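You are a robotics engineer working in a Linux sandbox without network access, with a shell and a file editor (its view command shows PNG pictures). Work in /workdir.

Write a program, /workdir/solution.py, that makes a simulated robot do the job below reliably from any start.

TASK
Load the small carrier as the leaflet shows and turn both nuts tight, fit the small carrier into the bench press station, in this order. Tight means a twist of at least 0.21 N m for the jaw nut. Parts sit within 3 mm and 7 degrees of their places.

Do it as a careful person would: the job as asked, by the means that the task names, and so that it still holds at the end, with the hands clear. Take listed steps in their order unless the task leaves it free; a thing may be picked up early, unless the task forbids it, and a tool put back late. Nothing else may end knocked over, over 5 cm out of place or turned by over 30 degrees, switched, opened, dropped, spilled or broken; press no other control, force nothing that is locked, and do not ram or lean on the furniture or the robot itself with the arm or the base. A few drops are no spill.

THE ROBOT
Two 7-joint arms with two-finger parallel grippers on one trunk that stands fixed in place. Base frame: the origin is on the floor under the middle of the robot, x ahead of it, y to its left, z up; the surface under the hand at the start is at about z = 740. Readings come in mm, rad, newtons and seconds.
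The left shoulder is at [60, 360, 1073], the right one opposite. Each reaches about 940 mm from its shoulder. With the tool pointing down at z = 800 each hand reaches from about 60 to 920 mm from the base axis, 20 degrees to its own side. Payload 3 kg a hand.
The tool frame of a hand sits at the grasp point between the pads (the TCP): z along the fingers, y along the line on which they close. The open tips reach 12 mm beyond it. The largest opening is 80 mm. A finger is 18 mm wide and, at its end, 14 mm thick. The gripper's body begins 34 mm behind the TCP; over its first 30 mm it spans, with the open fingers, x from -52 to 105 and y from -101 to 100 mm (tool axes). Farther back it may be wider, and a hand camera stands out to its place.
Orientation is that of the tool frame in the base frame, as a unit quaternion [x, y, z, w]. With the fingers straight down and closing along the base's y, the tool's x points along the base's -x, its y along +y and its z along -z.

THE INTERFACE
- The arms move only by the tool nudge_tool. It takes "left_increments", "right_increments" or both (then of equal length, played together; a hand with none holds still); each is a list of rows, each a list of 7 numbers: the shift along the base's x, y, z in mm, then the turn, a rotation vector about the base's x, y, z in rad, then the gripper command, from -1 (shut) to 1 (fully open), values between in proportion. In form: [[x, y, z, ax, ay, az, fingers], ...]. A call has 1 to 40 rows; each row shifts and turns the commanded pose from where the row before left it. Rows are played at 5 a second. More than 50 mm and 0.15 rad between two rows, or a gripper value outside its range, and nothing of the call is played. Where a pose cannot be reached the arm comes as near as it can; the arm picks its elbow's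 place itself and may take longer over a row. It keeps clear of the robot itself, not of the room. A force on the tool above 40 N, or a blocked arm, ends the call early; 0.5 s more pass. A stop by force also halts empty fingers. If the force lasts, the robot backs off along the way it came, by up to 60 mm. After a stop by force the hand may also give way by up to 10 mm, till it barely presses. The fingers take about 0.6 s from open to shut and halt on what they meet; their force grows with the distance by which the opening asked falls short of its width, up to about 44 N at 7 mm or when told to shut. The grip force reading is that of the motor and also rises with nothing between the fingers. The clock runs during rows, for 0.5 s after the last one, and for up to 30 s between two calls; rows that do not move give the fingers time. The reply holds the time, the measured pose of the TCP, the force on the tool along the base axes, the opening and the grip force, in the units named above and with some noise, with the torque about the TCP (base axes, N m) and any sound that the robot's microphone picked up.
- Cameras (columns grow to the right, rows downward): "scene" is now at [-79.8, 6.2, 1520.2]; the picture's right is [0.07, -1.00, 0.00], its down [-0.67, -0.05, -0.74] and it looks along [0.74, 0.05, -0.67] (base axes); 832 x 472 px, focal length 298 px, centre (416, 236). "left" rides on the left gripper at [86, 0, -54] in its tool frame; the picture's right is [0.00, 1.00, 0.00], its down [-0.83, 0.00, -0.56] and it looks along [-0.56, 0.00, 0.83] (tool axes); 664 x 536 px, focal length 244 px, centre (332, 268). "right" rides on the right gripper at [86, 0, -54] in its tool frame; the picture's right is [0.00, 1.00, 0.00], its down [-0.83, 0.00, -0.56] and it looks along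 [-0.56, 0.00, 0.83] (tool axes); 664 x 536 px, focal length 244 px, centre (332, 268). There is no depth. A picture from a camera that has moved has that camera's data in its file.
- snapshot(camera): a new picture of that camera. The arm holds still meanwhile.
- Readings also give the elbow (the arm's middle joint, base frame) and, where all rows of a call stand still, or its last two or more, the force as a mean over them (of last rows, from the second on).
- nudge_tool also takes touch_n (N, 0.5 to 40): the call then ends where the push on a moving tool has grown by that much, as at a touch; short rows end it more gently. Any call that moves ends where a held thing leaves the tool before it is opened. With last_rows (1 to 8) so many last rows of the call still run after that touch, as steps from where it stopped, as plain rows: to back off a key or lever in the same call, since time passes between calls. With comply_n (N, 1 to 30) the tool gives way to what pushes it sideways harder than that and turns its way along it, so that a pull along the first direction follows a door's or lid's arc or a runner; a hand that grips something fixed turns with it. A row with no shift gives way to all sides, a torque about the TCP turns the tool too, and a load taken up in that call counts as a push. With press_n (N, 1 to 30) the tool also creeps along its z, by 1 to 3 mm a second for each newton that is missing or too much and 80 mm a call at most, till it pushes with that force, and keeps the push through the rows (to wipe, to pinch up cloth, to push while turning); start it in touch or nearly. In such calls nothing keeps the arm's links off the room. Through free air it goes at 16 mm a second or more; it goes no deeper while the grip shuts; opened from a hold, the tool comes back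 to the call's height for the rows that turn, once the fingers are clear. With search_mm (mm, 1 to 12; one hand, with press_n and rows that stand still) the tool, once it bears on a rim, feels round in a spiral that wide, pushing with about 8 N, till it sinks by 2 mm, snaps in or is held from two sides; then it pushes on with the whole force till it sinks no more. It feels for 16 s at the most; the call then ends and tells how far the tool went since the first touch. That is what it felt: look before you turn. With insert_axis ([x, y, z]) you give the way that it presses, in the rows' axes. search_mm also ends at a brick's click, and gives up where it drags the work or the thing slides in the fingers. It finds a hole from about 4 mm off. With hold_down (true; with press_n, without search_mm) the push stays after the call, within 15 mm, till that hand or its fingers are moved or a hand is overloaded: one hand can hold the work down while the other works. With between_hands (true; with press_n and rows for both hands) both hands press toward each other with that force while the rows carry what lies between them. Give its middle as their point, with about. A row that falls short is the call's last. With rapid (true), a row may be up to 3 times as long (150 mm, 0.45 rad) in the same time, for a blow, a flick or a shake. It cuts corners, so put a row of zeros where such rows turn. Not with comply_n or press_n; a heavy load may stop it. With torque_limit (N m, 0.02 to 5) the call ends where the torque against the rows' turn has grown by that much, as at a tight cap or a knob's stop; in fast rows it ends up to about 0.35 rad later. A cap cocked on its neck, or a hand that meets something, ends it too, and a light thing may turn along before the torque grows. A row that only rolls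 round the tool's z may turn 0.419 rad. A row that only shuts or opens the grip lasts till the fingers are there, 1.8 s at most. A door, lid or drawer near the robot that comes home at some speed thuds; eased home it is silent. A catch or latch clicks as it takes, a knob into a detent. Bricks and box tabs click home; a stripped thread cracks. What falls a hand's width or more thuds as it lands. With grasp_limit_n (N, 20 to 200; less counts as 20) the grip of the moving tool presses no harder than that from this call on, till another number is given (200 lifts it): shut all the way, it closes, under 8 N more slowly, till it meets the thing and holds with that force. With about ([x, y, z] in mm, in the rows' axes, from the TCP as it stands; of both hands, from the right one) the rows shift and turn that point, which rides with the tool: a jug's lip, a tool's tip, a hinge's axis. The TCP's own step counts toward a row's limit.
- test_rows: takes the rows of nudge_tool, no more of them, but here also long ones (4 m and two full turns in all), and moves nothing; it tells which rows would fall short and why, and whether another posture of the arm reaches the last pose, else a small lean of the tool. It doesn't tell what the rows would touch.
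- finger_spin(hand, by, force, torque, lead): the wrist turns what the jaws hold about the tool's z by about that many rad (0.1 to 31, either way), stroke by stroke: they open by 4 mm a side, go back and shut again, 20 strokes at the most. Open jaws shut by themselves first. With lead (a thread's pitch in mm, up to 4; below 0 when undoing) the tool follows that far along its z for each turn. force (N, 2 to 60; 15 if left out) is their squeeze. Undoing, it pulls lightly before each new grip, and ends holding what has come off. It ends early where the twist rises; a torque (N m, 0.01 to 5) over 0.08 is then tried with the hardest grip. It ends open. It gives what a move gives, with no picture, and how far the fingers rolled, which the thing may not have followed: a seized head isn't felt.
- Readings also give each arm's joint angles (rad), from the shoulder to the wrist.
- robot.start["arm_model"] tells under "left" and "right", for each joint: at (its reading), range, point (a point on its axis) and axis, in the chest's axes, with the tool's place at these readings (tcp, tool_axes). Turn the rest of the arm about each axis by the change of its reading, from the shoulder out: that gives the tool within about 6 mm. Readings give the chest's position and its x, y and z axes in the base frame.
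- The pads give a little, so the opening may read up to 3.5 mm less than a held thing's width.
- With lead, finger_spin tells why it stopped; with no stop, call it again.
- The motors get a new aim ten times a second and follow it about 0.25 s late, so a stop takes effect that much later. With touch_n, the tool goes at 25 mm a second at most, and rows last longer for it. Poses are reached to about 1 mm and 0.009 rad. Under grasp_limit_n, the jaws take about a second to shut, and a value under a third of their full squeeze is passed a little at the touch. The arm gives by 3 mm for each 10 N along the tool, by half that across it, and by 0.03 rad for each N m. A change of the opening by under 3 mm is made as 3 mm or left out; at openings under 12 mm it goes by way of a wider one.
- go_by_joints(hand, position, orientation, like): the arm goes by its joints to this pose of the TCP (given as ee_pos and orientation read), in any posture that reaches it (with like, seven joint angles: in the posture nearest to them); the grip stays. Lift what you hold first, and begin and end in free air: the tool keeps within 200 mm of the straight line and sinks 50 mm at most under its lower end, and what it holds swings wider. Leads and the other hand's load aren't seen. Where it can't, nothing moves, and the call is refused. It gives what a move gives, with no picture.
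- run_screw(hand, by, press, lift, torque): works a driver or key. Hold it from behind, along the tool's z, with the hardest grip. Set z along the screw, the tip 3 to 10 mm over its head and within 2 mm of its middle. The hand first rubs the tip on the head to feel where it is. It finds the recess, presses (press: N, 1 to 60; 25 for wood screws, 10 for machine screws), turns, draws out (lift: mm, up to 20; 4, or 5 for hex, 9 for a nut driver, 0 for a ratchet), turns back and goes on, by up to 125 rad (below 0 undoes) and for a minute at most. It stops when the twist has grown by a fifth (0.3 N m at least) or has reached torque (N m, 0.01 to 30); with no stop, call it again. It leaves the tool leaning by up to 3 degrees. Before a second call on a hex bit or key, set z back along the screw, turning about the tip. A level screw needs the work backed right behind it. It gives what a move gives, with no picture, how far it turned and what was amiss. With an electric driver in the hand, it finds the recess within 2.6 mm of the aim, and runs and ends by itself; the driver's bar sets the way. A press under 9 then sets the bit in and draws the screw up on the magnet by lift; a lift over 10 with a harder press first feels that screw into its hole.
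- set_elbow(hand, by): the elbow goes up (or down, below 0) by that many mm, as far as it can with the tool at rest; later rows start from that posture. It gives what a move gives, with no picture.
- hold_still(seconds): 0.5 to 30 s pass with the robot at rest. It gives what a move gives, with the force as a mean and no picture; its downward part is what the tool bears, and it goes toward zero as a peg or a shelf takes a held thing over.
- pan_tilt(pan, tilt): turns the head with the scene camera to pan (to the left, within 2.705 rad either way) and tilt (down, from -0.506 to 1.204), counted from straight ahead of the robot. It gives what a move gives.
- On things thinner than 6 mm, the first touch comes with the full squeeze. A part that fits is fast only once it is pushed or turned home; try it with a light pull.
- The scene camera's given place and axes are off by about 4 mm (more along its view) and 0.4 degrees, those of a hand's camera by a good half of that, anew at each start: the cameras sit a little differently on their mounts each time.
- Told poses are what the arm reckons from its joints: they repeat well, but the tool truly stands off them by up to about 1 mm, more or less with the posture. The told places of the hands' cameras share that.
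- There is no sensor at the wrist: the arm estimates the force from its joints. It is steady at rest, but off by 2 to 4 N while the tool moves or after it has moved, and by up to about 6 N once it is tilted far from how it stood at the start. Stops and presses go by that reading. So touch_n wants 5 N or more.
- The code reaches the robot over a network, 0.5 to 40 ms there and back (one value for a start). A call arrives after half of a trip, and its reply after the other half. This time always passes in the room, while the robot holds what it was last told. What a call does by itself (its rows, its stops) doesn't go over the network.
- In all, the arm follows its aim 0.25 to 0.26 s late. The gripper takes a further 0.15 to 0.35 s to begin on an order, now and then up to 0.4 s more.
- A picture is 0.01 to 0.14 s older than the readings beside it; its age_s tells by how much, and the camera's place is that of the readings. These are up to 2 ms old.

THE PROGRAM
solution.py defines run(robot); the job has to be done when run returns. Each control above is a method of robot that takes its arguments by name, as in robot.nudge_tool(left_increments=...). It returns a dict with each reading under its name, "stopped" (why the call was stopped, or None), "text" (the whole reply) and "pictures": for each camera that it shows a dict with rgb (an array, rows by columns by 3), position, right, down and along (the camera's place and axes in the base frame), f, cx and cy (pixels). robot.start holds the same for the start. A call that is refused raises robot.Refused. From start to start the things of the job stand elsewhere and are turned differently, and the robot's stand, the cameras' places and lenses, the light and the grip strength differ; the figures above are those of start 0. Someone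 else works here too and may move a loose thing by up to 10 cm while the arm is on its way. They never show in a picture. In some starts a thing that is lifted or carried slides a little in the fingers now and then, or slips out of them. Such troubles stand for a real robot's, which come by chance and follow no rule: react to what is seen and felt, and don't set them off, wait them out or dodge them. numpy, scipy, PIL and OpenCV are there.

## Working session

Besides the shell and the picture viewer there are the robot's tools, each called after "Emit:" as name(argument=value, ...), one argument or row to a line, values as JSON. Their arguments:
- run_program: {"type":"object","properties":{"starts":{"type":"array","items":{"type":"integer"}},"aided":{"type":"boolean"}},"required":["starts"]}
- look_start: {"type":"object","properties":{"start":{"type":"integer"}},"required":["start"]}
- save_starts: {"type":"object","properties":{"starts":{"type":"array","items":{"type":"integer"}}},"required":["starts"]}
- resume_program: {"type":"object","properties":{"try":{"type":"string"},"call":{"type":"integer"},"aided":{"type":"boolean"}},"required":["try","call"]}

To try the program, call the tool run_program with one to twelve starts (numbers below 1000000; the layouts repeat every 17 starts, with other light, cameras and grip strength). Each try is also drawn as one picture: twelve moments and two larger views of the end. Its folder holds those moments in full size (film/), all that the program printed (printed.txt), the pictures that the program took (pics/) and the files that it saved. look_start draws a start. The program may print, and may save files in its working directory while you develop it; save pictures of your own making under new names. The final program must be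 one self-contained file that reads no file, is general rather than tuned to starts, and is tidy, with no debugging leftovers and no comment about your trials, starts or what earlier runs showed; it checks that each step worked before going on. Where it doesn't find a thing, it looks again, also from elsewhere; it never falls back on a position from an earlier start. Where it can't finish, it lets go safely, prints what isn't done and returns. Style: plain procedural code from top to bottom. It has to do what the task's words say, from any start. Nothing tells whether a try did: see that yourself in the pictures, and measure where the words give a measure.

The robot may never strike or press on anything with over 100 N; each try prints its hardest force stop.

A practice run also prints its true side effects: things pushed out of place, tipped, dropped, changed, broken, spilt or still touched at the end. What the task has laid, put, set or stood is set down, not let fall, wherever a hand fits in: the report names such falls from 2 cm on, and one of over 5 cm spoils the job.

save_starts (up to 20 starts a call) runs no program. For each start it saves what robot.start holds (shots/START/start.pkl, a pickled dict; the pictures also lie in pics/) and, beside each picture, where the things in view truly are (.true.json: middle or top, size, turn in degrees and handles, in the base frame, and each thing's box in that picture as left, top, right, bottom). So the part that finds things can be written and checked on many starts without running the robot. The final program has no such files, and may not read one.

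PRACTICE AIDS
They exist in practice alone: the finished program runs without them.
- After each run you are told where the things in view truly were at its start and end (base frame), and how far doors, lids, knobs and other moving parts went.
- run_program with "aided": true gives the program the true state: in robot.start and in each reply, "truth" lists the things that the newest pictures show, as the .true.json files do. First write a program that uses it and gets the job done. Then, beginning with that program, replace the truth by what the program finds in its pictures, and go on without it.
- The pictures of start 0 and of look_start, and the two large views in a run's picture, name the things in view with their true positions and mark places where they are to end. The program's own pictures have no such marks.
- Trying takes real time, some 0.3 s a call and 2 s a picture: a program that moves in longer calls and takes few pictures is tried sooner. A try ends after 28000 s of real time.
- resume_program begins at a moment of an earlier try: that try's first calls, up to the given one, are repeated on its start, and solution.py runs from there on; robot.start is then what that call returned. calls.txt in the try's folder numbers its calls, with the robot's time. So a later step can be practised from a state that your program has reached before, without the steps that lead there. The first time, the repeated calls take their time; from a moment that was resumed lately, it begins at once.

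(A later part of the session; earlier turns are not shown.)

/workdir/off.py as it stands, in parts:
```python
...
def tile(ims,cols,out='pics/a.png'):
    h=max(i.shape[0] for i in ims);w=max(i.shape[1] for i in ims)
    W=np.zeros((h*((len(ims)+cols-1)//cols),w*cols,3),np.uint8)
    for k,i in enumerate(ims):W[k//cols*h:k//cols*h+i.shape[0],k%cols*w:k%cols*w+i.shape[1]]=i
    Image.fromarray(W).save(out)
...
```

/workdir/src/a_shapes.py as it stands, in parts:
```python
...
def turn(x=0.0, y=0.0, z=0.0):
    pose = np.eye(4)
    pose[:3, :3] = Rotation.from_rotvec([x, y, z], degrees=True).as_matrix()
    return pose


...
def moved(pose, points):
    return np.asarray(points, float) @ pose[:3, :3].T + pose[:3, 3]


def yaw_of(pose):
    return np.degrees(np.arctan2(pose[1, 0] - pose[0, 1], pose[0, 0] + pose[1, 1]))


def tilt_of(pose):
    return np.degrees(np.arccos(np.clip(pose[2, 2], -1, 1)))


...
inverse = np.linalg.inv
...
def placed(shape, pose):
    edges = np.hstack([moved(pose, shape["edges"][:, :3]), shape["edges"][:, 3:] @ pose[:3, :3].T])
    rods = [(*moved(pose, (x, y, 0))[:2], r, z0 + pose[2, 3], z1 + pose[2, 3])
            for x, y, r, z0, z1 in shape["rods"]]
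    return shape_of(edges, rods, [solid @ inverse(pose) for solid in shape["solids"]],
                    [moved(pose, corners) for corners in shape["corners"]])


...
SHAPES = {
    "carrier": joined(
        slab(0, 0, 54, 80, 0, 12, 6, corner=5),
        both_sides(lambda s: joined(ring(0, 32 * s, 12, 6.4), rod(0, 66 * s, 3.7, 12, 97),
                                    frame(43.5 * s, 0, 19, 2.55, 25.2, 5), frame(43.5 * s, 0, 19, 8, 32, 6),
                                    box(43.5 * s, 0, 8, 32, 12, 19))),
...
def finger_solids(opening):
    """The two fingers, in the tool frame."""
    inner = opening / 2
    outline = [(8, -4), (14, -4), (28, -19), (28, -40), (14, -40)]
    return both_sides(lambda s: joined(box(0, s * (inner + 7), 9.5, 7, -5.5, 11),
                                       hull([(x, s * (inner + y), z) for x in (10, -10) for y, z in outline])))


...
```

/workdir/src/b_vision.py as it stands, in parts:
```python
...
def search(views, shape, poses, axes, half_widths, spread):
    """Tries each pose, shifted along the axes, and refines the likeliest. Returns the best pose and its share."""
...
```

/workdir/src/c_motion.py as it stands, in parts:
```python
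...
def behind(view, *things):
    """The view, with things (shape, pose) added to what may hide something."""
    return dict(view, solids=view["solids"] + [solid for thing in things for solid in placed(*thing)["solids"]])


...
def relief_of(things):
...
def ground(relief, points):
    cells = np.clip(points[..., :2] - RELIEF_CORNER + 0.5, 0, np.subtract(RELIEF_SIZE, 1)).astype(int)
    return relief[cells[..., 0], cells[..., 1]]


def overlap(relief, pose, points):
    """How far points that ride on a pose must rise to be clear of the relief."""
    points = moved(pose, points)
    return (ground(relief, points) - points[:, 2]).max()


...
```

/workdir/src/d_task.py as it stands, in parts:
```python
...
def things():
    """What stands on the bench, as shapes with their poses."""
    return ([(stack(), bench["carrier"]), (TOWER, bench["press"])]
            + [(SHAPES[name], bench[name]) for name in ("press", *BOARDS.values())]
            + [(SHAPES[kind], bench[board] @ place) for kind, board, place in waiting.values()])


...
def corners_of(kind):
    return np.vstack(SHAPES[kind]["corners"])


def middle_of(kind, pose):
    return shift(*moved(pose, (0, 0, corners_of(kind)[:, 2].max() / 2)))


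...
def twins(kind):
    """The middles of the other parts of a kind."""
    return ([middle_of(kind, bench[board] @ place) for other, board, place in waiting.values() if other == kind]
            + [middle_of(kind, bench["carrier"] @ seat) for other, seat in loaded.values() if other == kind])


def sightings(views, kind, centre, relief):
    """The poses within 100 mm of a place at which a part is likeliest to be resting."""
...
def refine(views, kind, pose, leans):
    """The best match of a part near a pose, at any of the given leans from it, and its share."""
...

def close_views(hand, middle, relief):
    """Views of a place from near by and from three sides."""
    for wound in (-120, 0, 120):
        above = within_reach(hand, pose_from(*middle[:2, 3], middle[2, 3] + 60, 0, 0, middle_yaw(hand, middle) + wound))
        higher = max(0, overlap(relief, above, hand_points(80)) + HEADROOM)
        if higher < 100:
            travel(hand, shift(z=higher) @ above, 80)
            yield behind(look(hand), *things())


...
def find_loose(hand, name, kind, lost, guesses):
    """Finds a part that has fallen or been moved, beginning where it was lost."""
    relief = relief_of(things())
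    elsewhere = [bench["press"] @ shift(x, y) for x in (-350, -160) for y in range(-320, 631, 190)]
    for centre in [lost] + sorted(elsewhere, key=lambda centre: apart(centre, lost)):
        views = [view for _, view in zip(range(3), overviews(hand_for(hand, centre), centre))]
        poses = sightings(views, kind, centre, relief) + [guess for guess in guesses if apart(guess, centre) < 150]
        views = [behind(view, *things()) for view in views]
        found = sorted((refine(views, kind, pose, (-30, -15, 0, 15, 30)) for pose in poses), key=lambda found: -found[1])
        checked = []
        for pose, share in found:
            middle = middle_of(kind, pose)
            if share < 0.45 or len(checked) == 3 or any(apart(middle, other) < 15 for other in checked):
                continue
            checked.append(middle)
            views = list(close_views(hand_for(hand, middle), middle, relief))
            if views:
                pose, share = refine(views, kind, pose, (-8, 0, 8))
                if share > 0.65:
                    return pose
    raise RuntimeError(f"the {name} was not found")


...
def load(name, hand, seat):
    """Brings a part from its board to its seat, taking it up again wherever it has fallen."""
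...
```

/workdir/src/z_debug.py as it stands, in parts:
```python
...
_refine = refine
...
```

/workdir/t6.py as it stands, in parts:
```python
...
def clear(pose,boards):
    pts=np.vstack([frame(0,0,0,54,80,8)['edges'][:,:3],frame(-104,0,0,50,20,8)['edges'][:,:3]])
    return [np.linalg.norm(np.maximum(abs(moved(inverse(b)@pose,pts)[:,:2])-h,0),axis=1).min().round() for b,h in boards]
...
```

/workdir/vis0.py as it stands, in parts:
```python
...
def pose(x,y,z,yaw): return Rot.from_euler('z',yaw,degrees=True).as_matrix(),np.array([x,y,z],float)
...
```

```bash
cd /workdir && cat src/z_debug.py && cat src/_inj.py && cat off.py off2.py res.py pl.sh
```

```text
# ---- development hooks
import pickle as _pk, traceback as _tb, sys as _sys
np.set_printoptions(precision=1, suppress=True, linewidth=200)
_D = {"log": [], "truth": [], "depth": 0, "n": 0, "calls": 0}
_TN = {"dowel": "carrier dowel", "side plate": "side plate", "pad": "nylon pad", "head": "finned head", "jaw": "clamp jaw",
       "guide": "short guide", "drift": "guide drift", "nut": "jaw nut"}


def _p(pose):
    return "(%.1f %.1f %.1f y%.1f t%.1f)" % (*pose[:3, 3], yaw_of(pose), tilt_of(pose))


def _say(*a):
    print("%6.1f c%d" % (rig["readings"]["t"], _D["calls"]), *a)


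def _true(kind, pose):
    name = _TN.get(kind, "small carrier")
    L = [t for t in _D["truth"] if t["name"] == name]
    if not L:
        return ""
    at = moved(pose, (-49.5, 0, 49)) if name == "small carrier" else pose[:3, 3]
    t = min(L, key=lambda t: np.linalg.norm(t["centre"][:2] - at[:2]))
    return "| true-est %s z %s yaw %s tilt %s" % (t["centre"][:2] - at[:2], t["foot_top_z"], t["yaw"] + 90, t["tilt"])


def _kind(shape):
    return next((k for k, s in SHAPES.items() if s is shape), "stack")


class _Robot:
    def __init__(s, r):
        s.r, s.start, s.Refused = r, r.start, r.Refused

    def __getattr__(s, name):
        def call(**k):
            out = getattr(s.r, name)(**k)
            _D["calls"] += 1
            if name == "snapshot":
                _D["truth"] = out.get("truth", [])
            elif name == "nudge_tool":
                h = "left" if "left_increments" in k else "right"
                opts = {a: b for a, b in k.items() if "incre" not in a}
                extra = [l for l in out["text"].split("\n") if l and not l.startswith(("left_", "right_", "t:", "chest", "head pan", "truth", "stopped", "left joints", "right joints"))]
                if out["stopped"] or opts or extra or (len(k[h + "_increments"]) == 2 and not np.any(np.array(k[h + "_increments"])[:, :6])) or _sys._getframe(3).f_code.co_name == "roll":
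                    print("%6.1f c%d" % (out["t"], _D["calls"]), "  ", h[0], _sys._getframe(4).f_code.co_name, opts, np.array(out[h + "_ee_pos"]), "F", out[h + "_ft_force"], "Tz", out[h + "_ft_torque"][2],
                          "w", out[h + "_grip_width"], out[h + "_gripper_force"], "STOP " + out["stopped"].split(":")[-1][:45] if out["stopped"] else "", [e[:110] for e in extra] or "")
            return out
        return call


def _wrap(name):
    inner = globals()[name]

    def outer(view, shape, *a, **k):
        _D["depth"] += 1
        try:
            out = inner(view, shape, *a, **k)
        finally:
            _D["depth"] -= 1
        if _D["depth"] == 0 and _sys._getframe(1).f_code.co_name not in ("lens_pose", "refine"):
            pose, share = out
            kind = _kind(shape)
            _say("  #%d" % _D["calls"], _sys._getframe(1).f_code.co_name, kind, _p(pose), "share %.2f" % share,
                 _true(kind, pose) if kind in _TN or kind in ("stack", "carrier") else "")
            _D["log"].append(dict(call=_D["calls"], by=_sys._getframe(1).f_code.co_name, kind=kind, pose=pose, share=share, args=a, loaded=dict(loaded), bench=dict(bench),
                                  waiting=dict(waiting), held=dict(held), views=[{k: v for k, v in w.items() if k not in ("rgb", "maps", "solids")} for w in (view if isinstance(view, list) else [view])], truth=_D["truth"], r={k: v for k, v in rig["readings"].items() if k not in ("pictures", "text", "truth")}))
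        return out
    globals()[name] = outer


for _n in ("fit", "search", "search_level"):
    _wrap(_n)


def _announce(name):
    inner = globals()[name]

    def outer(*a, **k):
        _say("==", name, *[x for x in a[:2] if isinstance(x, str)])
        _D.setdefault("states", {})[_D["calls"]] = (name, a, dict(bench), dict(loaded), dict(rig["lens"]), dict(rig["opening"]), dict(waiting), dict(held))
        return inner(*a, **k)
    globals()[name] = outer


for _n in ("load", "slide_carrier", "tighten_nuts", "run_down", "tighten", "nose_onto_bed", "push_home", "draw_closer", "find_loose", "fit_into_press", "put_on_bench", "see_at_press"):
    _announce(_n)
_sink = sink_to


def sink_to(hand, pose):
    _sink(hand, pose)
    _say("   sunk err", coordinates(hand, tool_pose(hand)) - coordinates(hand, pose))


_look = look


def look(hand):
    view = _look(hand)
    view.update(call=_D["calls"], hand=hand, width=reading(hand, "grip_width"))
    return view


_refine = refine


def refine(views, kind, pose, leans):
    out, share = _refine(views, kind, pose, leans)
    if share > 0.45 or len(leans) == 3:
        _say("     refine", len(leans), kind, _p(middle_of(kind, out) @ shift(*-out[:3, 3]) @ out), "share %.2f" % share, _true(kind, middle_of(kind, out)))
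    return out, share


_sightings = sightings


def sightings(views, kind, centre, relief):
    _D.setdefault("sight", []).append(dict(call=_D["calls"], kind=kind, centre=centre, loaded=dict(loaded), bench=dict(bench), waiting=dict(waiting), truth=_D["truth"],
                                           views=[{k: v for k, v in w.items() if k not in ("rgb", "maps", "solids")} for w in views]))
    _say("     truly", [(t["centre"], t["yaw"] + 90, t["tilt"], t["foot_top_z"]) for t in _D["truth"] if t["name"] == _TN[kind]])
    return _sightings(views, kind, centre, relief)


_choose = choose_grasp


def choose_grasp(hand, kind, pose, seat, skip):
    out = _choose(hand, kind, pose, seat, skip)
    grasp = inverse(out[0]) @ out[1]
    if skip or not alike(grasp, usual_grasp(kind), 0.1, 0.1):
        _say("     grasp", coordinates(hand, out[1]), "in part", grasp[:3, 3], "z", grasp[:3, 2], "y", grasp[:3, 1], "w", out[2], "skip", skip)
    return out


_play = play
_INJECT = {"p": 0.0, "most": 1, "rng": np.random.default_rng(0), "count": {}}


def play(hand, steps, **options):
    callers = [_sys._getframe(k).f_code.co_name for k in (1, 2, 3)]
    if "carry" in callers and _INJECT["p"] and rig["opening"][hand] == 0 and _INJECT["count"].get(len(loaded), 0) < _INJECT["most"]:
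        hits = np.flatnonzero(_INJECT["rng"].random(len(steps)) < _INJECT["p"])
        if len(hits) and hits[0] < 36:
            k = hits[0]
            _INJECT["count"][len(loaded)] = _INJECT["count"].get(len(loaded), 0) + 1
            rows = [[*map(float, step), -1 if n < k else (held["width"] + 4) / 40 - 1] for n, step in enumerate(steps[:k + 3])]
            rig["readings"] = rig["robot"].nudge_tool(**{f"{hand}_increments": rows})
            pause(1.0)
            _say("!! INJECTED DROP", held["kind"], reading(hand, "ee_pos"))
            rise(hand, 20)
            grip(hand, 0)
            return False
    return _play(hand, steps, **options)


_run = run


def run(robot):
    try:
        _run(_Robot(robot))
        _say("RETURNED")
    except Exception:
        _tb.print_exc(limit=-3, file=_sys.stdout)
        for c in ("left", "right", "scene"):
            robot.snapshot(camera=c)
    finally:
        _pk.dump((_D["log"], _D.get("states"), _D.get("sight")), open("log.pkl", "wb"))


_run0 = _run


def _run(robot):
    seed = int(abs(robot.start["left_ee_pos"][0]) * 1000 + robot.start["pictures"]["scene"]["rgb"].sum() % 1000)
    _INJECT.update(p=0.05, rng=np.random.default_rng(seed))
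    _run0(robot)
import glob,json,pickle,time
from PIL import Image
exec(open('src/a_shapes.py').read()+open('src/b_vision.py').read())
np.set_printoptions(precision=2,suppress=True,linewidth=170)
def loadview(f,lens=None,opening=80,solids=()):
    c=json.load(open(f.replace('.png','.json')));T=np.eye(4)
    T[:3,:3]=Rotation.from_matrix(np.stack([c['right'],c['down'],c['along']],1)).as_matrix();T[:3,3]=c['position']
    tool=T@inverse(LENS)
    return dict(rgb=np.array(Image.open(f).convert('RGB')).astype(np.float32),f=c['f'],centre=np.array([c['cx'],c['cy']]),tool=tool,camera=tool@(LENS if lens is None else lens),solids=placed(finger_solids(opening),tool)['solids']+list(solids))
def overlay(view,shape,pose,size=330,g=0.7):
    l,p,n=seen_edges(view,shape,pose);uv=pixels(view,p);k=in_picture(view,uv);uv=uv[k];n=n[k]
    if len(uv)==0: return np.zeros((size,size,3),np.uint8)
    off,cl=edge_offsets(view,uv,n,2)
    c=(uv.min(0)+uv.max(0))/2;half=(uv.max(0)-uv.min(0)).max()/2*1.08+8;s=size/2/half
    M=np.array([[-s,0,size/2-0.5+s*(c[0]-0.5)],[0,-s,size/2-0.5+s*(c[1]-0.5)]])
    im=cv2.warpAffine((255*(view['rgb']/255)**g).astype(np.uint8),M,(size,size),flags=cv2.INTER_CUBIC)
    for a,o,q in zip(uv,off,cl):
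        x=M@[a[0]-.5,a[1]-.5,1];cv2.circle(im,(int(round(x[0])),int(round(x[1]))),1,(0,255,0) if abs(o)<1 and q>.25 else (255,0,0),-1)
    return im
def tile(ims,cols,out='pics/a.png'):
    h=max(i.shape[0] for i in ims);w=max(i.shape[1] for i in ims)
    W=np.zeros((h*((len(ims)+cols-1)//cols),w*cols,3),np.uint8)
    for k,i in enumerate(ims):W[k//cols*h:k//cols*h+i.shape[0],k%cols*w:k%cols*w+i.shape[1]]=i
    Image.fromarray(W).save(out)
def truths(st):
    out=[]
    for f in glob.glob(f'shots/{st%17}/pics/*.true.json'):
        for t in json.load(open(f))['things']:
            if not any(o['name']==t['name'] and o.get('centre')==t.get('centre') for o in out): out.append(t)
    return out
from off import *
exec(open('src/c_motion.py').read()+open('src/d_task.py').read())
TN = {"dowel": "carrier dowel", "side plate": "side plate", "pad": "nylon pad", "head": "finned head", "jaw": "clamp jaw","guide": "short guide", "drift": "guide drift", "nut": "jaw nut","stack":"small carrier"}
def entries(run):
    L=pickle.load(open(f'runs/{run}/log.pkl','rb'))[0]
    F=sorted(glob.glob(f'runs/{run}/pics/*.png'),key=lambda f:int(f.split('/')[-1].split('_')[0]));C=[int(l.split()[0]) for l in open(f'runs/{run}/calls.txt') if 'snapshot' in l];F=[f for f in F if '/000_' not in f];N=dict(zip(C[::-1],F[::-1]))
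    for e in L: e['file']=N.get(e['call']);e['run']=run
    return L
def viewof(e):
    h='left' if 'left' in e['file'] else 'right';e['hand']=h
    v=dict(e['view'],rgb=np.array(Image.open(e['file']).convert('RGB')).astype(np.float32))
    v['solids']=placed(finger_solids(e['r'][h+'_grip_width']),v['tool'])['solids']
    loaded.clear();loaded.update(e['loaded']);bench.clear();bench.update(e['bench'])
    if e['by'] in('over_part','find_part'): v=behind(v,(SHAPES[BOARDS[h]],bench[BOARDS[h]]))
    elif e['kind'] in PARTS and e['by']!='around_nut': v=behind(v,(stack(),bench['carrier']))
    return v
def trueof(e):
    L=[t for t in e['truth'] if t['name']==TN[e['kind']]]
    return min(L,key=lambda t:np.linalg.norm(t['centre'][:2]-e['pose'][:2,3]))
#!/usr/bin/env python3
"""res.py RUN CALL codefile : build a dev solution that resumes with the state stored at or before CALL"""
import sys, pickle, base64, subprocess
run, call, code = sys.argv[1], int(sys.argv[2]), open(sys.argv[3]).read()
log, states = pickle.load(open(f"/workdir/runs/{run}/log.pkl", "rb"))[:2]
k = max(c for c in states if c <= call)
name, a, bench, loaded, lens, opening, waiting, held = (list(states[k]) + [{}, {}])[:8]
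print("state at", k, name, [x for x in a if isinstance(x, str)], "loaded", list(loaded), opening)
blob = base64.b64encode(pickle.dumps((bench, loaded, lens, opening, waiting, held))).decode()
body = "\n".join("    " + l for l in code.split("\n"))
open("/workdir/src/_res.py", "w").write(f'''

def _run(robot):
    import base64
    b, l, lens, opening, w, h = _pk.loads(base64.b64decode("{blob}"))
    bench.update(b); loaded.update(l); waiting.update(w); held.update(h); rig["lens"].update(lens)
    rig.update(robot=robot, readings=robot.start, opening=opening)
    _D["calls"] = {call}
{body}
''')
subprocess.run(["./mk.sh", "src/_res.py"], cwd="/workdir")
#!/bin/sh
# pl.sh run from to
sed -E 's/ +\["(left|right) joints allow[^]]*\]"\]//; s/STOP stopped in row ([0-9]+) \([a-z ]*\): (.{0,40}).*/STOP\1 \2/' /workdir/runs/$1/printed.txt | grep -Ev '^ *[0-9.]+ c[0-9]+ +[lr] (settle|travel|rise|find|over_part|overviews|over_carrier|line_up|park|around_nut) \{\} .* [0-9.]+ *$' | awk -v a=${2:-0} -v b=${3:-99999} '{c=substr($2,2)+0; if ($2 !~ /^c[0-9]/ || (c>=a && c<=b)) print}' | cut -c1-175
```

```bash
cd /workdir && cat > off3.py <<'EOF'
from off import *
exec(open('src/c_motion.py').read()+open('src/d_task.py').read())
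TN = {"dowel": "carrier dowel", "side plate": "side plate", "pad": "nylon pad", "head": "finned head", "jaw": "clamp jaw","guide": "short guide", "drift": "guide drift", "nut": "jaw nut","stack":"small carrier"}
def files(run):
    F=sorted(glob.glob(f'runs/{run}/pics/*.png'),key=lambda f:int(f.split('/')[-1].split('_')[0]));C=[int(l.split()[0]) for l in open(f'runs/{run}/calls.txt') if 'snapshot' in l];F=[f for f in F if '/000_' not in f]
    return dict(zip(C[::-1],F[::-1]))
def restore(e):
    for d,k in((loaded,'loaded'),(bench,'bench'),(waiting,'waiting')): d.clear();d.update(e[k])
def full(v,N):
    v=dict(v,rgb=np.array(Image.open(N[v['call']]).convert('RGB')).astype(np.float32))
    v['solids']=placed(finger_solids(v['width']),v['tool'])['solids'];return v
def P(pose): return "(%.1f %.1f %.1f y%.0f t%.0f)" % (*pose[:3, 3], yaw_of(pose), tilt_of(pose))
EOF
cat > u1.py <<'EOF'
from off3 import *
for run in sorted(glob.glob('runs/025*')):
    run=run[5:];L,S,G=pickle.load(open(f'runs/{run}/log.pkl','rb'))
    for i,g in enumerate(G or []):
        print(run,i,g['call'],g['kind'],P(g['centre']),[(t['centre'],t['yaw']+90,t['tilt'],t['foot_top_z']) for t in g['truth'] if t['name']==TN[g['kind']]])
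EOF
python u1.py | cut -c1-330; grep -h "refine 3\|INJECTED\|Error" runs/025_start*/printed.txt | cut -c1-190
```

```text
025_start1 0 54 dowel (582.7 275.5 844.2 y90 t180) [([652.0, 483.0, 757.0], -15.0, 0, [744.0, 770.0]), ([582.0, 273.0, 753.0], -11.0, 0, [740.0, 766.0])]
025_start1 1 105 dowel (580.1 74.4 871.6 y180 t180) [([574.0, 49.0, 746.0], 133.0, 90, [739.0, 753.0]), ([640.0, 123.0, 756.0], 26.0, 0, [743.0, 769.0])]
025_start1 2 141 dowel (610.6 150.3 740.0 y0 t0) [([574.0, 49.0, 746.0], 133.0, 90, [739.0, 753.0]), ([640.0, 123.0, 756.0], 26.0, 0, [743.0, 769.0])]
025_start25 0 50 dowel (626.8 396.7 843.3 y180 t180) [([615.0, 440.0, 757.0], 17.0, 0, [744.0, 770.0]), ([628.0, 397.0, 757.0], 19.0, 0, [744.0, 770.0])]
025_start25 1 110 dowel (579.8 315.2 842.9 y0 t180) [([641.0, 122.0, 756.0], 9.0, 0, [743.0, 769.0])]
025_start34 0 51 dowel (678.3 356.7 869.5 y0 t180) [([657.0, 482.0, 757.0], -5.0, 0, [744.0, 770.0]), ([670.0, 385.0, 767.0], -4.0, 0, [754.0, 780.0])]
025_start34 1 134 pad (790.4 236.2 835.5 y90 t180) [([798.0, 269.0, 758.0], -3.0, 17, [740.0, 776.0])]
025_start34 2 209 side plate (633.3 300.6 862.6 y-53 t180) [([627.0, 333.0, 756.0], 0.0, 90, [754.0, 759.0]), ([684.0, 92.0, 766.0], 1.0, 0, [743.0, 789.0])]
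025_start34 3 245 side plate (561.1 346.2 788.4 y164 t179) [([561.0, 342.0, 742.0], 89.0, 90, [740.0, 745.0]), ([684.0, 92.0, 766.0], 1.0, 0, [743.0, 789.0])]
025_start34 4 270 side plate (560.8 348.2 791.7 y37 t180) [([561.0, 342.0, 742.0], 89.0, 90, [740.0, 745.0]), ([684.0, 92.0, 766.0], 1.0, 0, [743.0, 789.0])]
025_start34 5 295 side plate (561.4 348.3 792.1 y180 t180) [([562.0, 342.0, 742.0], 89.0, 90, [740.0, 745.0]), ([684.0, 92.0, 766.0], 1.0, 0, [743.0, 789.0])]
025_start34 6 320 side plate (561.0 348.3 791.4 y0 t180) [([562.0, 342.0, 742.0], 89.0, 90, [740.0, 745.0]), ([684.0, 92.0, 766.0], 1.0, 0, [743.0, 789.0])]
025_start34 7 345 side plate (562.1 347.3 792.4 y143 t180) [([562.0, 342.0, 742.0], 89.0, 90, [740.0, 745.0]), ([684.0, 92.0, 766.0], 1.0, 0, [743.0, 789.0])]
025_start34 8 379 side plate (560.9 341.9 788.3 y127 t180) [([561.0, 340.0, 742.0], 90.0, 90, [740.0, 745.0]), ([684.0, 92.0, 766.0], 1.0, 0, [743.0, 789.0])]
025_start34 9 413 side plate (560.0 345.1 787.4 y180 t180) [([560.0, 340.0, 742.0], 90.0, 90, [740.0, 745.0]), ([684.0, 92.0, 766.0], 1.0, 0, [743.0, 789.0])]
025_start34 10 438 side plate (560.0 346.6 791.7 y-90 t180) [([561.0, 340.0, 742.0], 90.0, 90, [740.0, 745.0]), ([684.0, 92.0, 766.0], 1.0, 0, [743.0, 789.0])]
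025_start34 11 472 side plate (560.5 347.4 787.2 y180 t180) [([561.0, 341.0, 742.0], 90.0, 90, [740.0, 745.0]), ([684.0, 92.0, 766.0], 1.0, 0, [743.0, 789.0])]
025_start34 12 508 side plate (550.5 333.1 799.6 y40 t142) [([561.0, 341.0, 763.0], 220.0, 0, [740.0, 786.0]), ([684.0, 92.0, 766.0], 1.0, 0, [743.0, 789.0])]
025_start34 13 583 jaw (716.9 -44.1 864.0 y-53 t180) [([738.0, -82.0, 762.0], 2.0, 13, [740.0, 785.0])]
025_start34 14 641 nut (694.7 -74.9 863.9 y0 t180) [([735.0, -163.0, 765.0], 0.0, 0, [758.0, 773.0]), ([704.0, -112.0, 765.0], -1.0, 0, [758.0, 773.0])]
025_start34 15 928 guide (674.8 -138.5 855.9 y90 t180) [([675.0, -137.0, 764.0], 1.0, 0, [744.0, 784.0]), ([675.0, -181.0, 764.0], 1.0, 0, [744.0, 784.0])]
025_start36 0 97 pad (641.0 95.6 849.5 y0 t180) [([662.0, 89.0, 769.0], 0.0, 14, [759.0, 779.0])]
  49.7 c36 !! INJECTED DROP dowel [583.6, 275.7, 788.0]
 102.8 c63      refine 3 dowel (582.3 272.2 752.9 y14.0 t0.3) share 0.81 | true-est [-0.3  0.8] z [740.0, 766.0] yaw -11.0 tilt 0
 147.9 c90 !! INJECTED DROP dowel [579.6, 74.4, 816.1]
 195.7 c114      refine 3 dowel (679.4 165.9 743.6 y98.0 t85.6) share 0.60 | true-est [-39.4 -42.9] z [743.0, 769.0] yaw 26.0 tilt 0
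 217.5 c123      refine 3 dowel (639.9 58.2 739.5 y167.3 t2.6) share 0.59 | true-est [ 0.1 64.8] z [743.0, 769.0] yaw 26.0 tilt 0
 238.4 c132      refine 3 dowel (504.9 88.1 768.3 y-7.8 t85.4) share 0.47 | true-est [ 69.1 -39.1] z [739.0, 753.0] yaw 133.0 tilt 90
 276.6 c150      refine 3 dowel (564.2 88.9 765.7 y-38.3 t80.2) share 0.55 | true-est [  9.8 -39.9] z [739.0, 753.0] yaw 133.0 tilt 90
 297.8 c159      refine 3 dowel (640.0 58.7 739.5 y146.5 t0.5) share 0.63 | true-est [-0.  64.3] z [743.0, 769.0] yaw 26.0 tilt 0
 319.3 c168      refine 3 dowel (573.3 48.7 745.7 y12.1 t87.3) share 0.75 | true-est [0.7 0.3] z [739.0, 753.0] yaw 133.0 tilt 90
    raise RuntimeError(f"a {kind} lies where the fingers can't get at it")
RuntimeError: a dowel lies where the fingers can't get at it
  49.0 c35 !! INJECTED DROP dowel [626.4, 396.4, 787.9]
  95.7 c59      refine 3 dowel (714.8 324.3 755.9 y-142.5 t99.1) share 0.38 | true-est [-86.8  72.7] z [744.0, 770.0] yaw 19.0 tilt 0
 116.9 c68      refine 3 dowel (627.6 396.6 756.5 y29.7 t0.3) share 0.91 | true-est [0.4 0.4] z [744.0, 770.0] yaw 19.0 tilt 0
 159.2 c95 !! INJECTED DROP dowel [580.3, 315.1, 788.0]
 206.1 c119      refine 3 dowel (616.2 390.2 741.8 y109.3 t83.0) share 1.00 
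    raise RuntimeError(f"a {kind} lies where the fingers can't get at it")
RuntimeError: a dowel lies where the fingers can't get at it
  50.4 c36 !! INJECTED DROP dowel [678.2, 356.4, 814.2]
  96.9 c60      refine 3 dowel (652.6 436.5 741.4 y14.9 t6.5) share 0.36 | true-est [ 4.4 45.5] z [744.0, 770.0] yaw -5.0 tilt 0
 117.9 c69      refine 3 dowel (669.9 385.0 766.3 y-0.2 t0.7) share 0.67 | true-est [ 0.1 -0. ] z [754.0, 780.0] yaw -4.0 tilt 0
 188.5 c116 !! INJECTED DROP pad [790.6, 235.9, 779.5]
 248.2 c143      refine 3 pad (797.9 268.9 757.4 y-3.1 t16.5) share 0.91 | true-est [0.1 0.1] z [740.0, 776.0] yaw -3.0 tilt 17
 314.4 c191 !! INJECTED DROP side plate [633.1, 300.9, 807.4]
 375.9 c218      refine 3 side plate (626.7 333.6 755.8 y-180.0 t89.5) share 0.83 | true-est [ 0.3 -0.6] z [754.0, 759.0] yaw 0.0 tilt 90
 450.5 c254      refine 3 side plate (561.2 341.8 742.0 y-90.2 t89.8) share 0.80 | true-est [-0.2  0.2] z [740.0, 745.0] yaw 89.0 tilt 90
 520.8 c279      refine 3 side plate (561.1 341.8 742.0 y-90.6 t89.9) share 0.85 | true-est [-0.1  0.2] z [740.0, 745.0] yaw 89.0 tilt 90
 590.6 c304      refine 3 side plate (561.6 341.9 742.1 y-90.5 t89.7) share 0.85 | true-est [0.4 0.1] z [740.0, 745.0] yaw 89.0 tilt 90
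 659.4 c329      refine 3 side plate (561.6 341.9 742.2 y-90.4 t89.7) share 0.84 | true-est [0.4 0.1] z [740.0, 745.0] yaw 89.0 tilt 90
 719.0 c354      refine 3 side plate (561.7 341.9 742.2 y-90.3 t89.9) share 0.85 | true-est [0.3 0.1] z [740.0, 745.0] yaw 89.0 tilt 90
 793.9 c388      refine 3 side plate (560.7 340.3 742.1 y-89.9 t89.7) share 0.83 | true-est [ 0.3 -0.3] z [740.0, 745.0] yaw 90.0 tilt 90
 865.0 c422      refine 3 side plate (560.1 340.4 742.2 y-89.6 t89.9) share 0.84 | true-est [-0.1 -0.4] z [740.0, 745.0] yaw 90.0 tilt 90
 933.5 c447      refine 3 side plate (560.6 339.9 742.4 y-90.0 t89.7) share 0.81 | true-est [0.4 0.1] z [740.0, 745.0] yaw 90.0 tilt 90
1004.0 c481      refine 3 side plate (560.8 341.5 742.3 y-90.1 t89.6) share 0.81 | true-est [ 0.2 -0.5] z [740.0, 745.0] yaw 90.0 tilt 90
1081.5 c517      refine 3 side plate (560.7 341.2 762.8 y40.8 t0.0) share 0.69 | true-est [ 0.3 -0.2] z [740.0, 786.0] yaw 220.0 tilt 0
1152.1 c565 !! INJECTED DROP jaw [717.1, -44.4, 809.3]
1215.8 c592      refine 3 jaw (737.9 -82.8 761.7 y2.1 t12.6) share 0.93 | true-est [0.1 0.8] z [740.0, 785.0] yaw 2.0 tilt 13
1265.8 c623 !! INJECTED DROP nut [695.2, -74.6, 808.6]
1327.0 c650      refine 3 nut (704.8 -112.9 764.2 y119.4 t0.7) share 0.92 | true-est [-0.8  0.9] z [758.0, 773.0] yaw -1.0 tilt 0
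1728.7 c913 !! INJECTED DROP guide [674.6, -138.4, 800.9]
1771.8 c937      refine 3 guide (683.5 -126.7 747.0 y-29.8 t76.7) share 0.83 | true-est [ -8.5 -10.3] z [744.0, 784.0] yaw 1.0 tilt 0
    raise RuntimeError(f"a {kind} lies where the fingers can't get at it")
RuntimeError: a guide lies where the fingers can't get at it
 109.5 c76 !! INJECTED DROP pad [640.6, 95.8, 794.1]
 173.0 c106      refine 3 pad (613.4 122.9 745.3 y1.4 t2.7) share 0.80 | true-est [ 48.6 -33.9] z [759.0, 779.0] yaw 0.0 tilt 14
    raise RuntimeError(f"a {kind} lies where the fingers can't get at it")
RuntimeError: a pad lies where the fingers can't get at it
```

```bash
cd /workdir && cat > u2.py <<'EOF'
from off3 import *
ims=[]
for run,i in (('025_start1',1),('025_start36',0),('025_start34',15)):
    L,S,G=pickle.load(open(f'runs/{run}/log.pkl','rb'));N=files(run)
    for v in G[i]['views'][:2]:
        ims.append(np.array(Image.open(N[v['call']]).convert('RGB'))[::-1,::-1])
tile(ims,2)
EOF
python u2.py
```

```text
(no output)
```

View /workdir/pics/a.png

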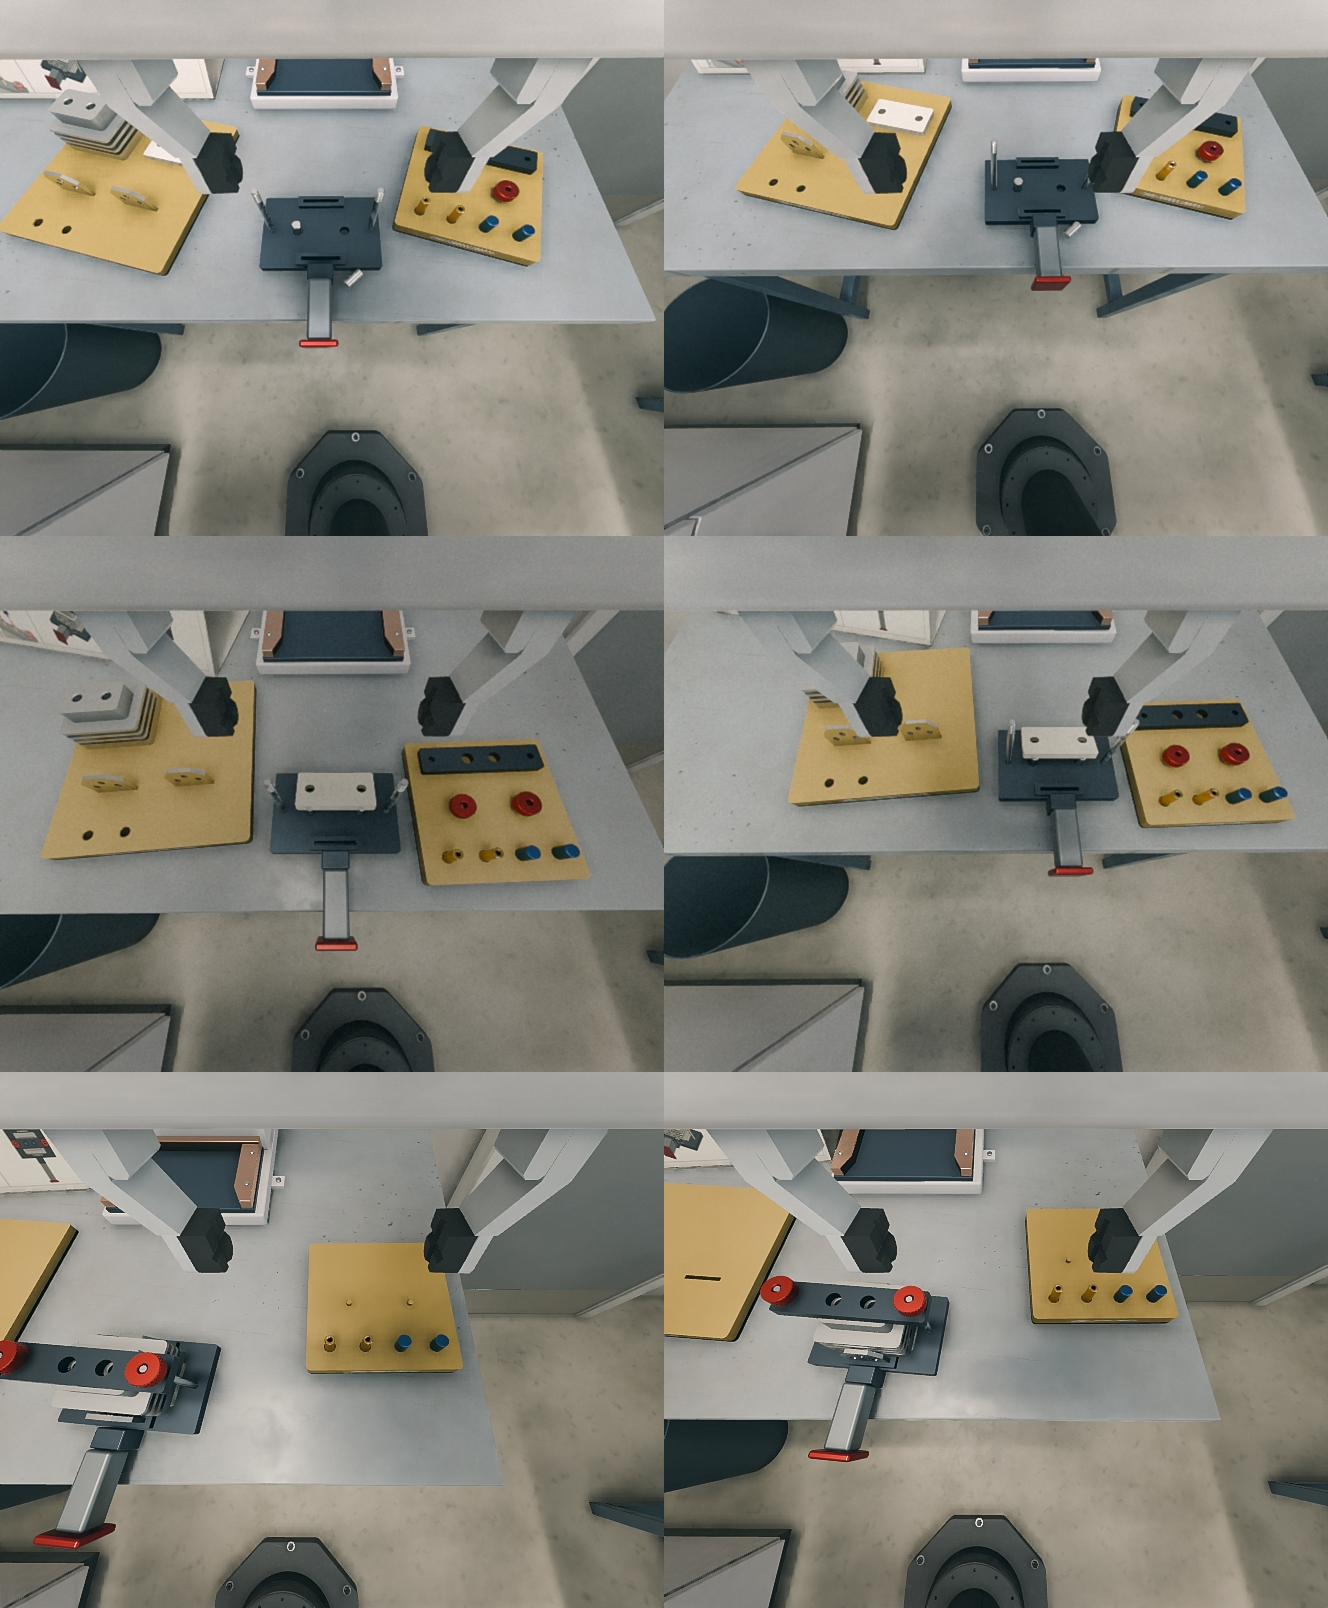

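```bash
cd /workdir && python - <<'EOF'
import re
s=open('src/d_task.py').read()
old=s[s.index("def refine(views"):s.index("def close_views")]
new='''def refine(views, kind, pose, leans, relief):
    """The best match of a part near a pose, at any of the given leans from it, and its share.

    A match counts for nothing where it is another part, or is sunk into something, or floats.
    """
    middle = middle_of(kind, pose)
    poses = [middle @ turn(x, y, z) @ inverse(middle) @ pose for x in leans for y in leans for z in (-7, 0, 7)]
    pose, share = search(views, SHAPES[kind], poses, np.eye(3), (5, 5, 8), (3, 3, 3, 8, 8, 8))
    middle, outline = middle_of(kind, pose), np.vstack([SHAPES[kind]["edges"][:, :3], corners_of(kind)])
    stands_out = moved(pose, outline)[:, 2].max() > ground(relief, middle[:3, 3]) + 3
    alone = all(np.linalg.norm((middle - twin)[:3, 3]) > 8 for twin in twins(kind))
    return pose, share * (alone and stands_out and overlap(maximum_filter(relief, 5), pose, outline) > -5)


'''
s=s.replace(old,new)
s=s.replace("refine(views, kind, pose, (-30, -15, 0, 15, 30))","refine(views, kind, pose, (-30, -15, 0, 15, 30), relief)").replace("refine(views, kind, pose, (-8, 0, 8))","refine(views, kind, pose, (-8, 0, 8), relief)")
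open('src/d_task.py','w').write(s)
s=open('src/z_debug.py').read()
s=s.replace("def refine(views, kind, pose, leans):\n    out, share = _refine(views, kind, pose, leans)","def refine(views, kind, pose, leans, relief):\n    out, share = _refine(views, kind, pose, leans, relief)")
open('src/z_debug.py','w').write(s)
EOF
cat > u3.py <<'EOF'
from off3 import *
import sys
cases=[('025_start1',0),('025_start1',1),('025_start1',2),('025_start25',0),('025_start25',1),('025_start34',0),('025_start34',1),('025_start34',2),('025_start34',3),('025_start34',12),('025_start34',13),('025_start34',14),('025_start34',15),('025_start36',0)]
for run,i in cases[int(sys.argv[1])::2]:
    L,S,G=pickle.load(open(f'runs/{run}/log.pkl','rb'));N=files(run);g=G[i];restore(g);kind=g['kind']
    views=[full(v,N) for v in g['views']];relief=relief_of(things());t0=time.time()
    poses=sightings(views,kind,g['centre'],relief);t1=time.time()
    views=[behind(v,*things()) for v in views]
    found=sorted(((*refine(views,kind,p,(-30,-15,0,15,30),relief),k) for k,p in enumerate(poses)),key=lambda f:-f[1])
    T=[t for t in g['truth'] if t['name']==TN[kind]]
    print(run,i,kind,'%.0f+%.0fs'%(t1-t0,time.time()-t1),[(t['centre'],t['tilt']) for t in T])
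    for p,s,k in found[:6]:
        m=middle_of(kind,p)[:3,3];d=min([np.linalg.norm(m-t['centre']) for t in T])
        print('    ',k,m.round(),'t%.0f'%tilt_of(p),'%.2f'%s,'TRUE %.1f'%d if d<8 else '')
EOF
(OMP_NUM_THREADS=1 python u3.py 0 > /tmp/o0 &  OMP_NUM_THREADS=1 python u3.py 1 > /tmp/o1; wait); cat /tmp/o0 /tmp/o1
```

```text
025_start1 0 dowel 3+11s [([652.0, 483.0, 757.0], 0), ([582.0, 273.0, 753.0], 0)]
     0 [582. 273. 753.] t3 0.85 TRUE 0.5
     1 [582. 273. 753.] t3 0.85 TRUE 0.5
     10 [582. 273. 753.] t3 0.85 TRUE 0.5
     11 [582. 273. 753.] t3 0.85 TRUE 0.5
     2 [584. 281. 758.] t132 0.50 
     14 [584. 281. 758.] t132 0.50 
025_start1 2 dowel 3+10s [([574.0, 49.0, 746.0], 90), ([640.0, 123.0, 756.0], 0)]
     9 [559.  91. 773.] t79 0.88 
     3 [575.  49. 745.] t83 0.79 TRUE 1.2
     0 [575.  49. 745.] t84 0.79 TRUE 1.0
     11 [575.  49. 745.] t84 0.79 TRUE 1.0
     1 [575.  49. 745.] t82 0.79 TRUE 1.3
     12 [575.  49. 745.] t82 0.79 TRUE 1.3
025_start25 1 dowel 3+8s [([641.0, 122.0, 756.0], 0)]
     14 [624. 393. 747.] t13 0.81 
     13 [628. 397. 751.] t30 0.78 
     12 [659. 251. 754.] t58 0.27 
     10 [681. 395. 768.] t105 0.19 
     11 [678. 403. 766.] t130 0.19 
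     0 [642. 278. 743.] t124 0.00 
025_start34 1 pad 2+13s [([798.0, 269.0, 758.0], 17)]
     4 [797. 270. 758.] t17 0.87 TRUE 1.1
     3 [797. 270. 758.] t17 0.87 TRUE 1.3
     13 [797. 270. 758.] t17 0.87 TRUE 1.3
     0 [797. 269. 758.] t17 0.87 TRUE 1.2
     12 [798. 270. 757.] t16 0.87 TRUE 1.2
     10 [797. 269. 758.] t17 0.87 TRUE 1.0
025_start34 3 side plate 5+11s [([561.0, 342.0, 742.0], 90), ([684.0, 92.0, 766.0], 0)]
     0 [560. 342. 743.] t91 0.86 TRUE 1.0
     1 [560. 342. 743.] t91 0.86 TRUE 1.0
     10 [560. 342. 743.] t91 0.86 TRUE 1.0
     11 [560. 342. 743.] t91 0.86 TRUE 1.0
     2 [561. 343. 741.] t81 0.56 TRUE 1.2
     3 [561. 343. 741.] t81 0.56 TRUE 1.2
025_start34 13 jaw 3+18s [([738.0, -82.0, 762.0], 13)]
     3 [737. -83. 761.] t13 0.98 TRUE 2.0
     13 [737. -83. 761.] t13 0.98 TRUE 2.0
     2 [737. -83. 761.] t12 0.98 TRUE 2.1
     14 [737. -83. 761.] t12 0.98 TRUE 2.1
     0 [737. -83. 761.] t12 0.97 TRUE 2.1
     11 [737. -83. 761.] t12 0.97 TRUE 2.1
025_start34 15 guide 2+10s [([675.0, -137.0, 764.0], 0), ([675.0, -181.0, 764.0], 0)]
     9 [ 672. -138.  764.] t2 0.83 TRUE 3.2
     14 [ 672. -138.  764.] t2 0.83 TRUE 3.2
     8 [ 660. -180.  753.] t74 0.81 
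     3 [ 671. -127.  751.] t76 0.63 
     7 [ 671. -126.  752.] t73 0.62 
     4 [ 663. -178.  750.] t66 0.58 
025_start1 1 dowel 3+9s [([574.0, 49.0, 746.0], 90), ([640.0, 123.0, 756.0], 0)]
     12 [503.  90. 773.] t85 0.80 
     7 [503.  90. 774.] t85 0.80 
     13 [503.  90. 774.] t85 0.79 
     1 [575.  49. 745.] t77 0.68 TRUE 1.6
     10 [575.  49. 745.] t77 0.68 TRUE 1.6
     0 [576.  48. 743.] t77 0.68 TRUE 3.1
025_start25 0 dowel 2+8s [([615.0, 440.0, 757.0], 0), ([628.0, 397.0, 757.0], 0)]
     1 [628. 397. 756.] t8 0.92 TRUE 0.8
     0 [628. 397. 756.] t8 0.91 TRUE 1.1
     10 [628. 397. 756.] t8 0.91 TRUE 1.1
     11 [628. 397. 756.] t8 0.91 TRUE 1.1
     9 [700. 350. 754.] t71 0.69 
     2 [686. 423. 751.] t59 0.57 
025_start34 0 dowel 2+9s [([657.0, 482.0, 757.0], 0), ([670.0, 385.0, 767.0], 0)]
     0 [669. 385. 767.] t3 0.82 TRUE 0.7
     10 [669. 385. 767.] t3 0.82 TRUE 0.7
     12 [669. 385. 767.] t3 0.82 TRUE 0.7
     7 [787. 417. 794.] t113 0.41 
     14 [767. 427. 769.] t110 0.26 
     11 [752. 418. 768.] t118 0.17 
025_start34 2 side plate 5+11s [([627.0, 333.0, 756.0], 90), ([684.0, 92.0, 766.0], 0)]
     1 [626. 334. 758.] t88 0.81 TRUE 2.6
     0 [626. 334. 758.] t88 0.81 TRUE 2.3
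     10 [626. 334. 758.] t88 0.81 TRUE 2.3
     11 [626. 334. 758.] t88 0.81 TRUE 2.3
     8 [626. 334. 758.] t87 0.80 TRUE 2.5
     2 [629. 337. 754.] t80 0.55 TRUE 4.7
025_start34 12 side plate 5+11s [([561.0, 341.0, 763.0], 0), ([684.0, 92.0, 766.0], 0)]
     1 [560. 342. 764.] t0 0.79 TRUE 1.5
     0 [560. 342. 764.] t0 0.79 TRUE 1.5
     3 [632. 308. 746.] t119 0.68 
     7 [627. 310. 741.] t135 0.63 
     2 [634. 307. 750.] t104 0.61 
     6 [635. 307. 752.] t96 0.60 
025_start34 14 nut 7+15s [([735.0, -163.0, 765.0], 0), ([704.0, -112.0, 765.0], 0)]
     9 [ 703. -113.  764.] t1 0.98 TRUE 1.5
     0 [ 703. -113.  764.] t1 0.98 TRUE 1.5
     10 [ 703. -113.  764.] t1 0.98 TRUE 1.5
     2 [ 703. -113.  764.] t1 0.98 TRUE 1.5
     8 [ 703. -113.  764.] t1 0.98 TRUE 1.5
     7 [ 703. -113.  764.] t1 0.98 TRUE 1.5
025_start36 0 pad 3+14s [([662.0, 89.0, 769.0], 14)]
     11 [661.  90. 770.] t14 0.93 TRUE 1.9
     1 [661.  90. 770.] t14 0.93 TRUE 1.7
     12 [661.  90. 770.] t14 0.93 TRUE 2.0
     0 [661.  90. 770.] t14 0.93 TRUE 1.8
     10 [661.  90. 770.] t14 0.93 TRUE 1.7
     9 [662.  90. 769.] t14 0.86 TRUE 1.3
```

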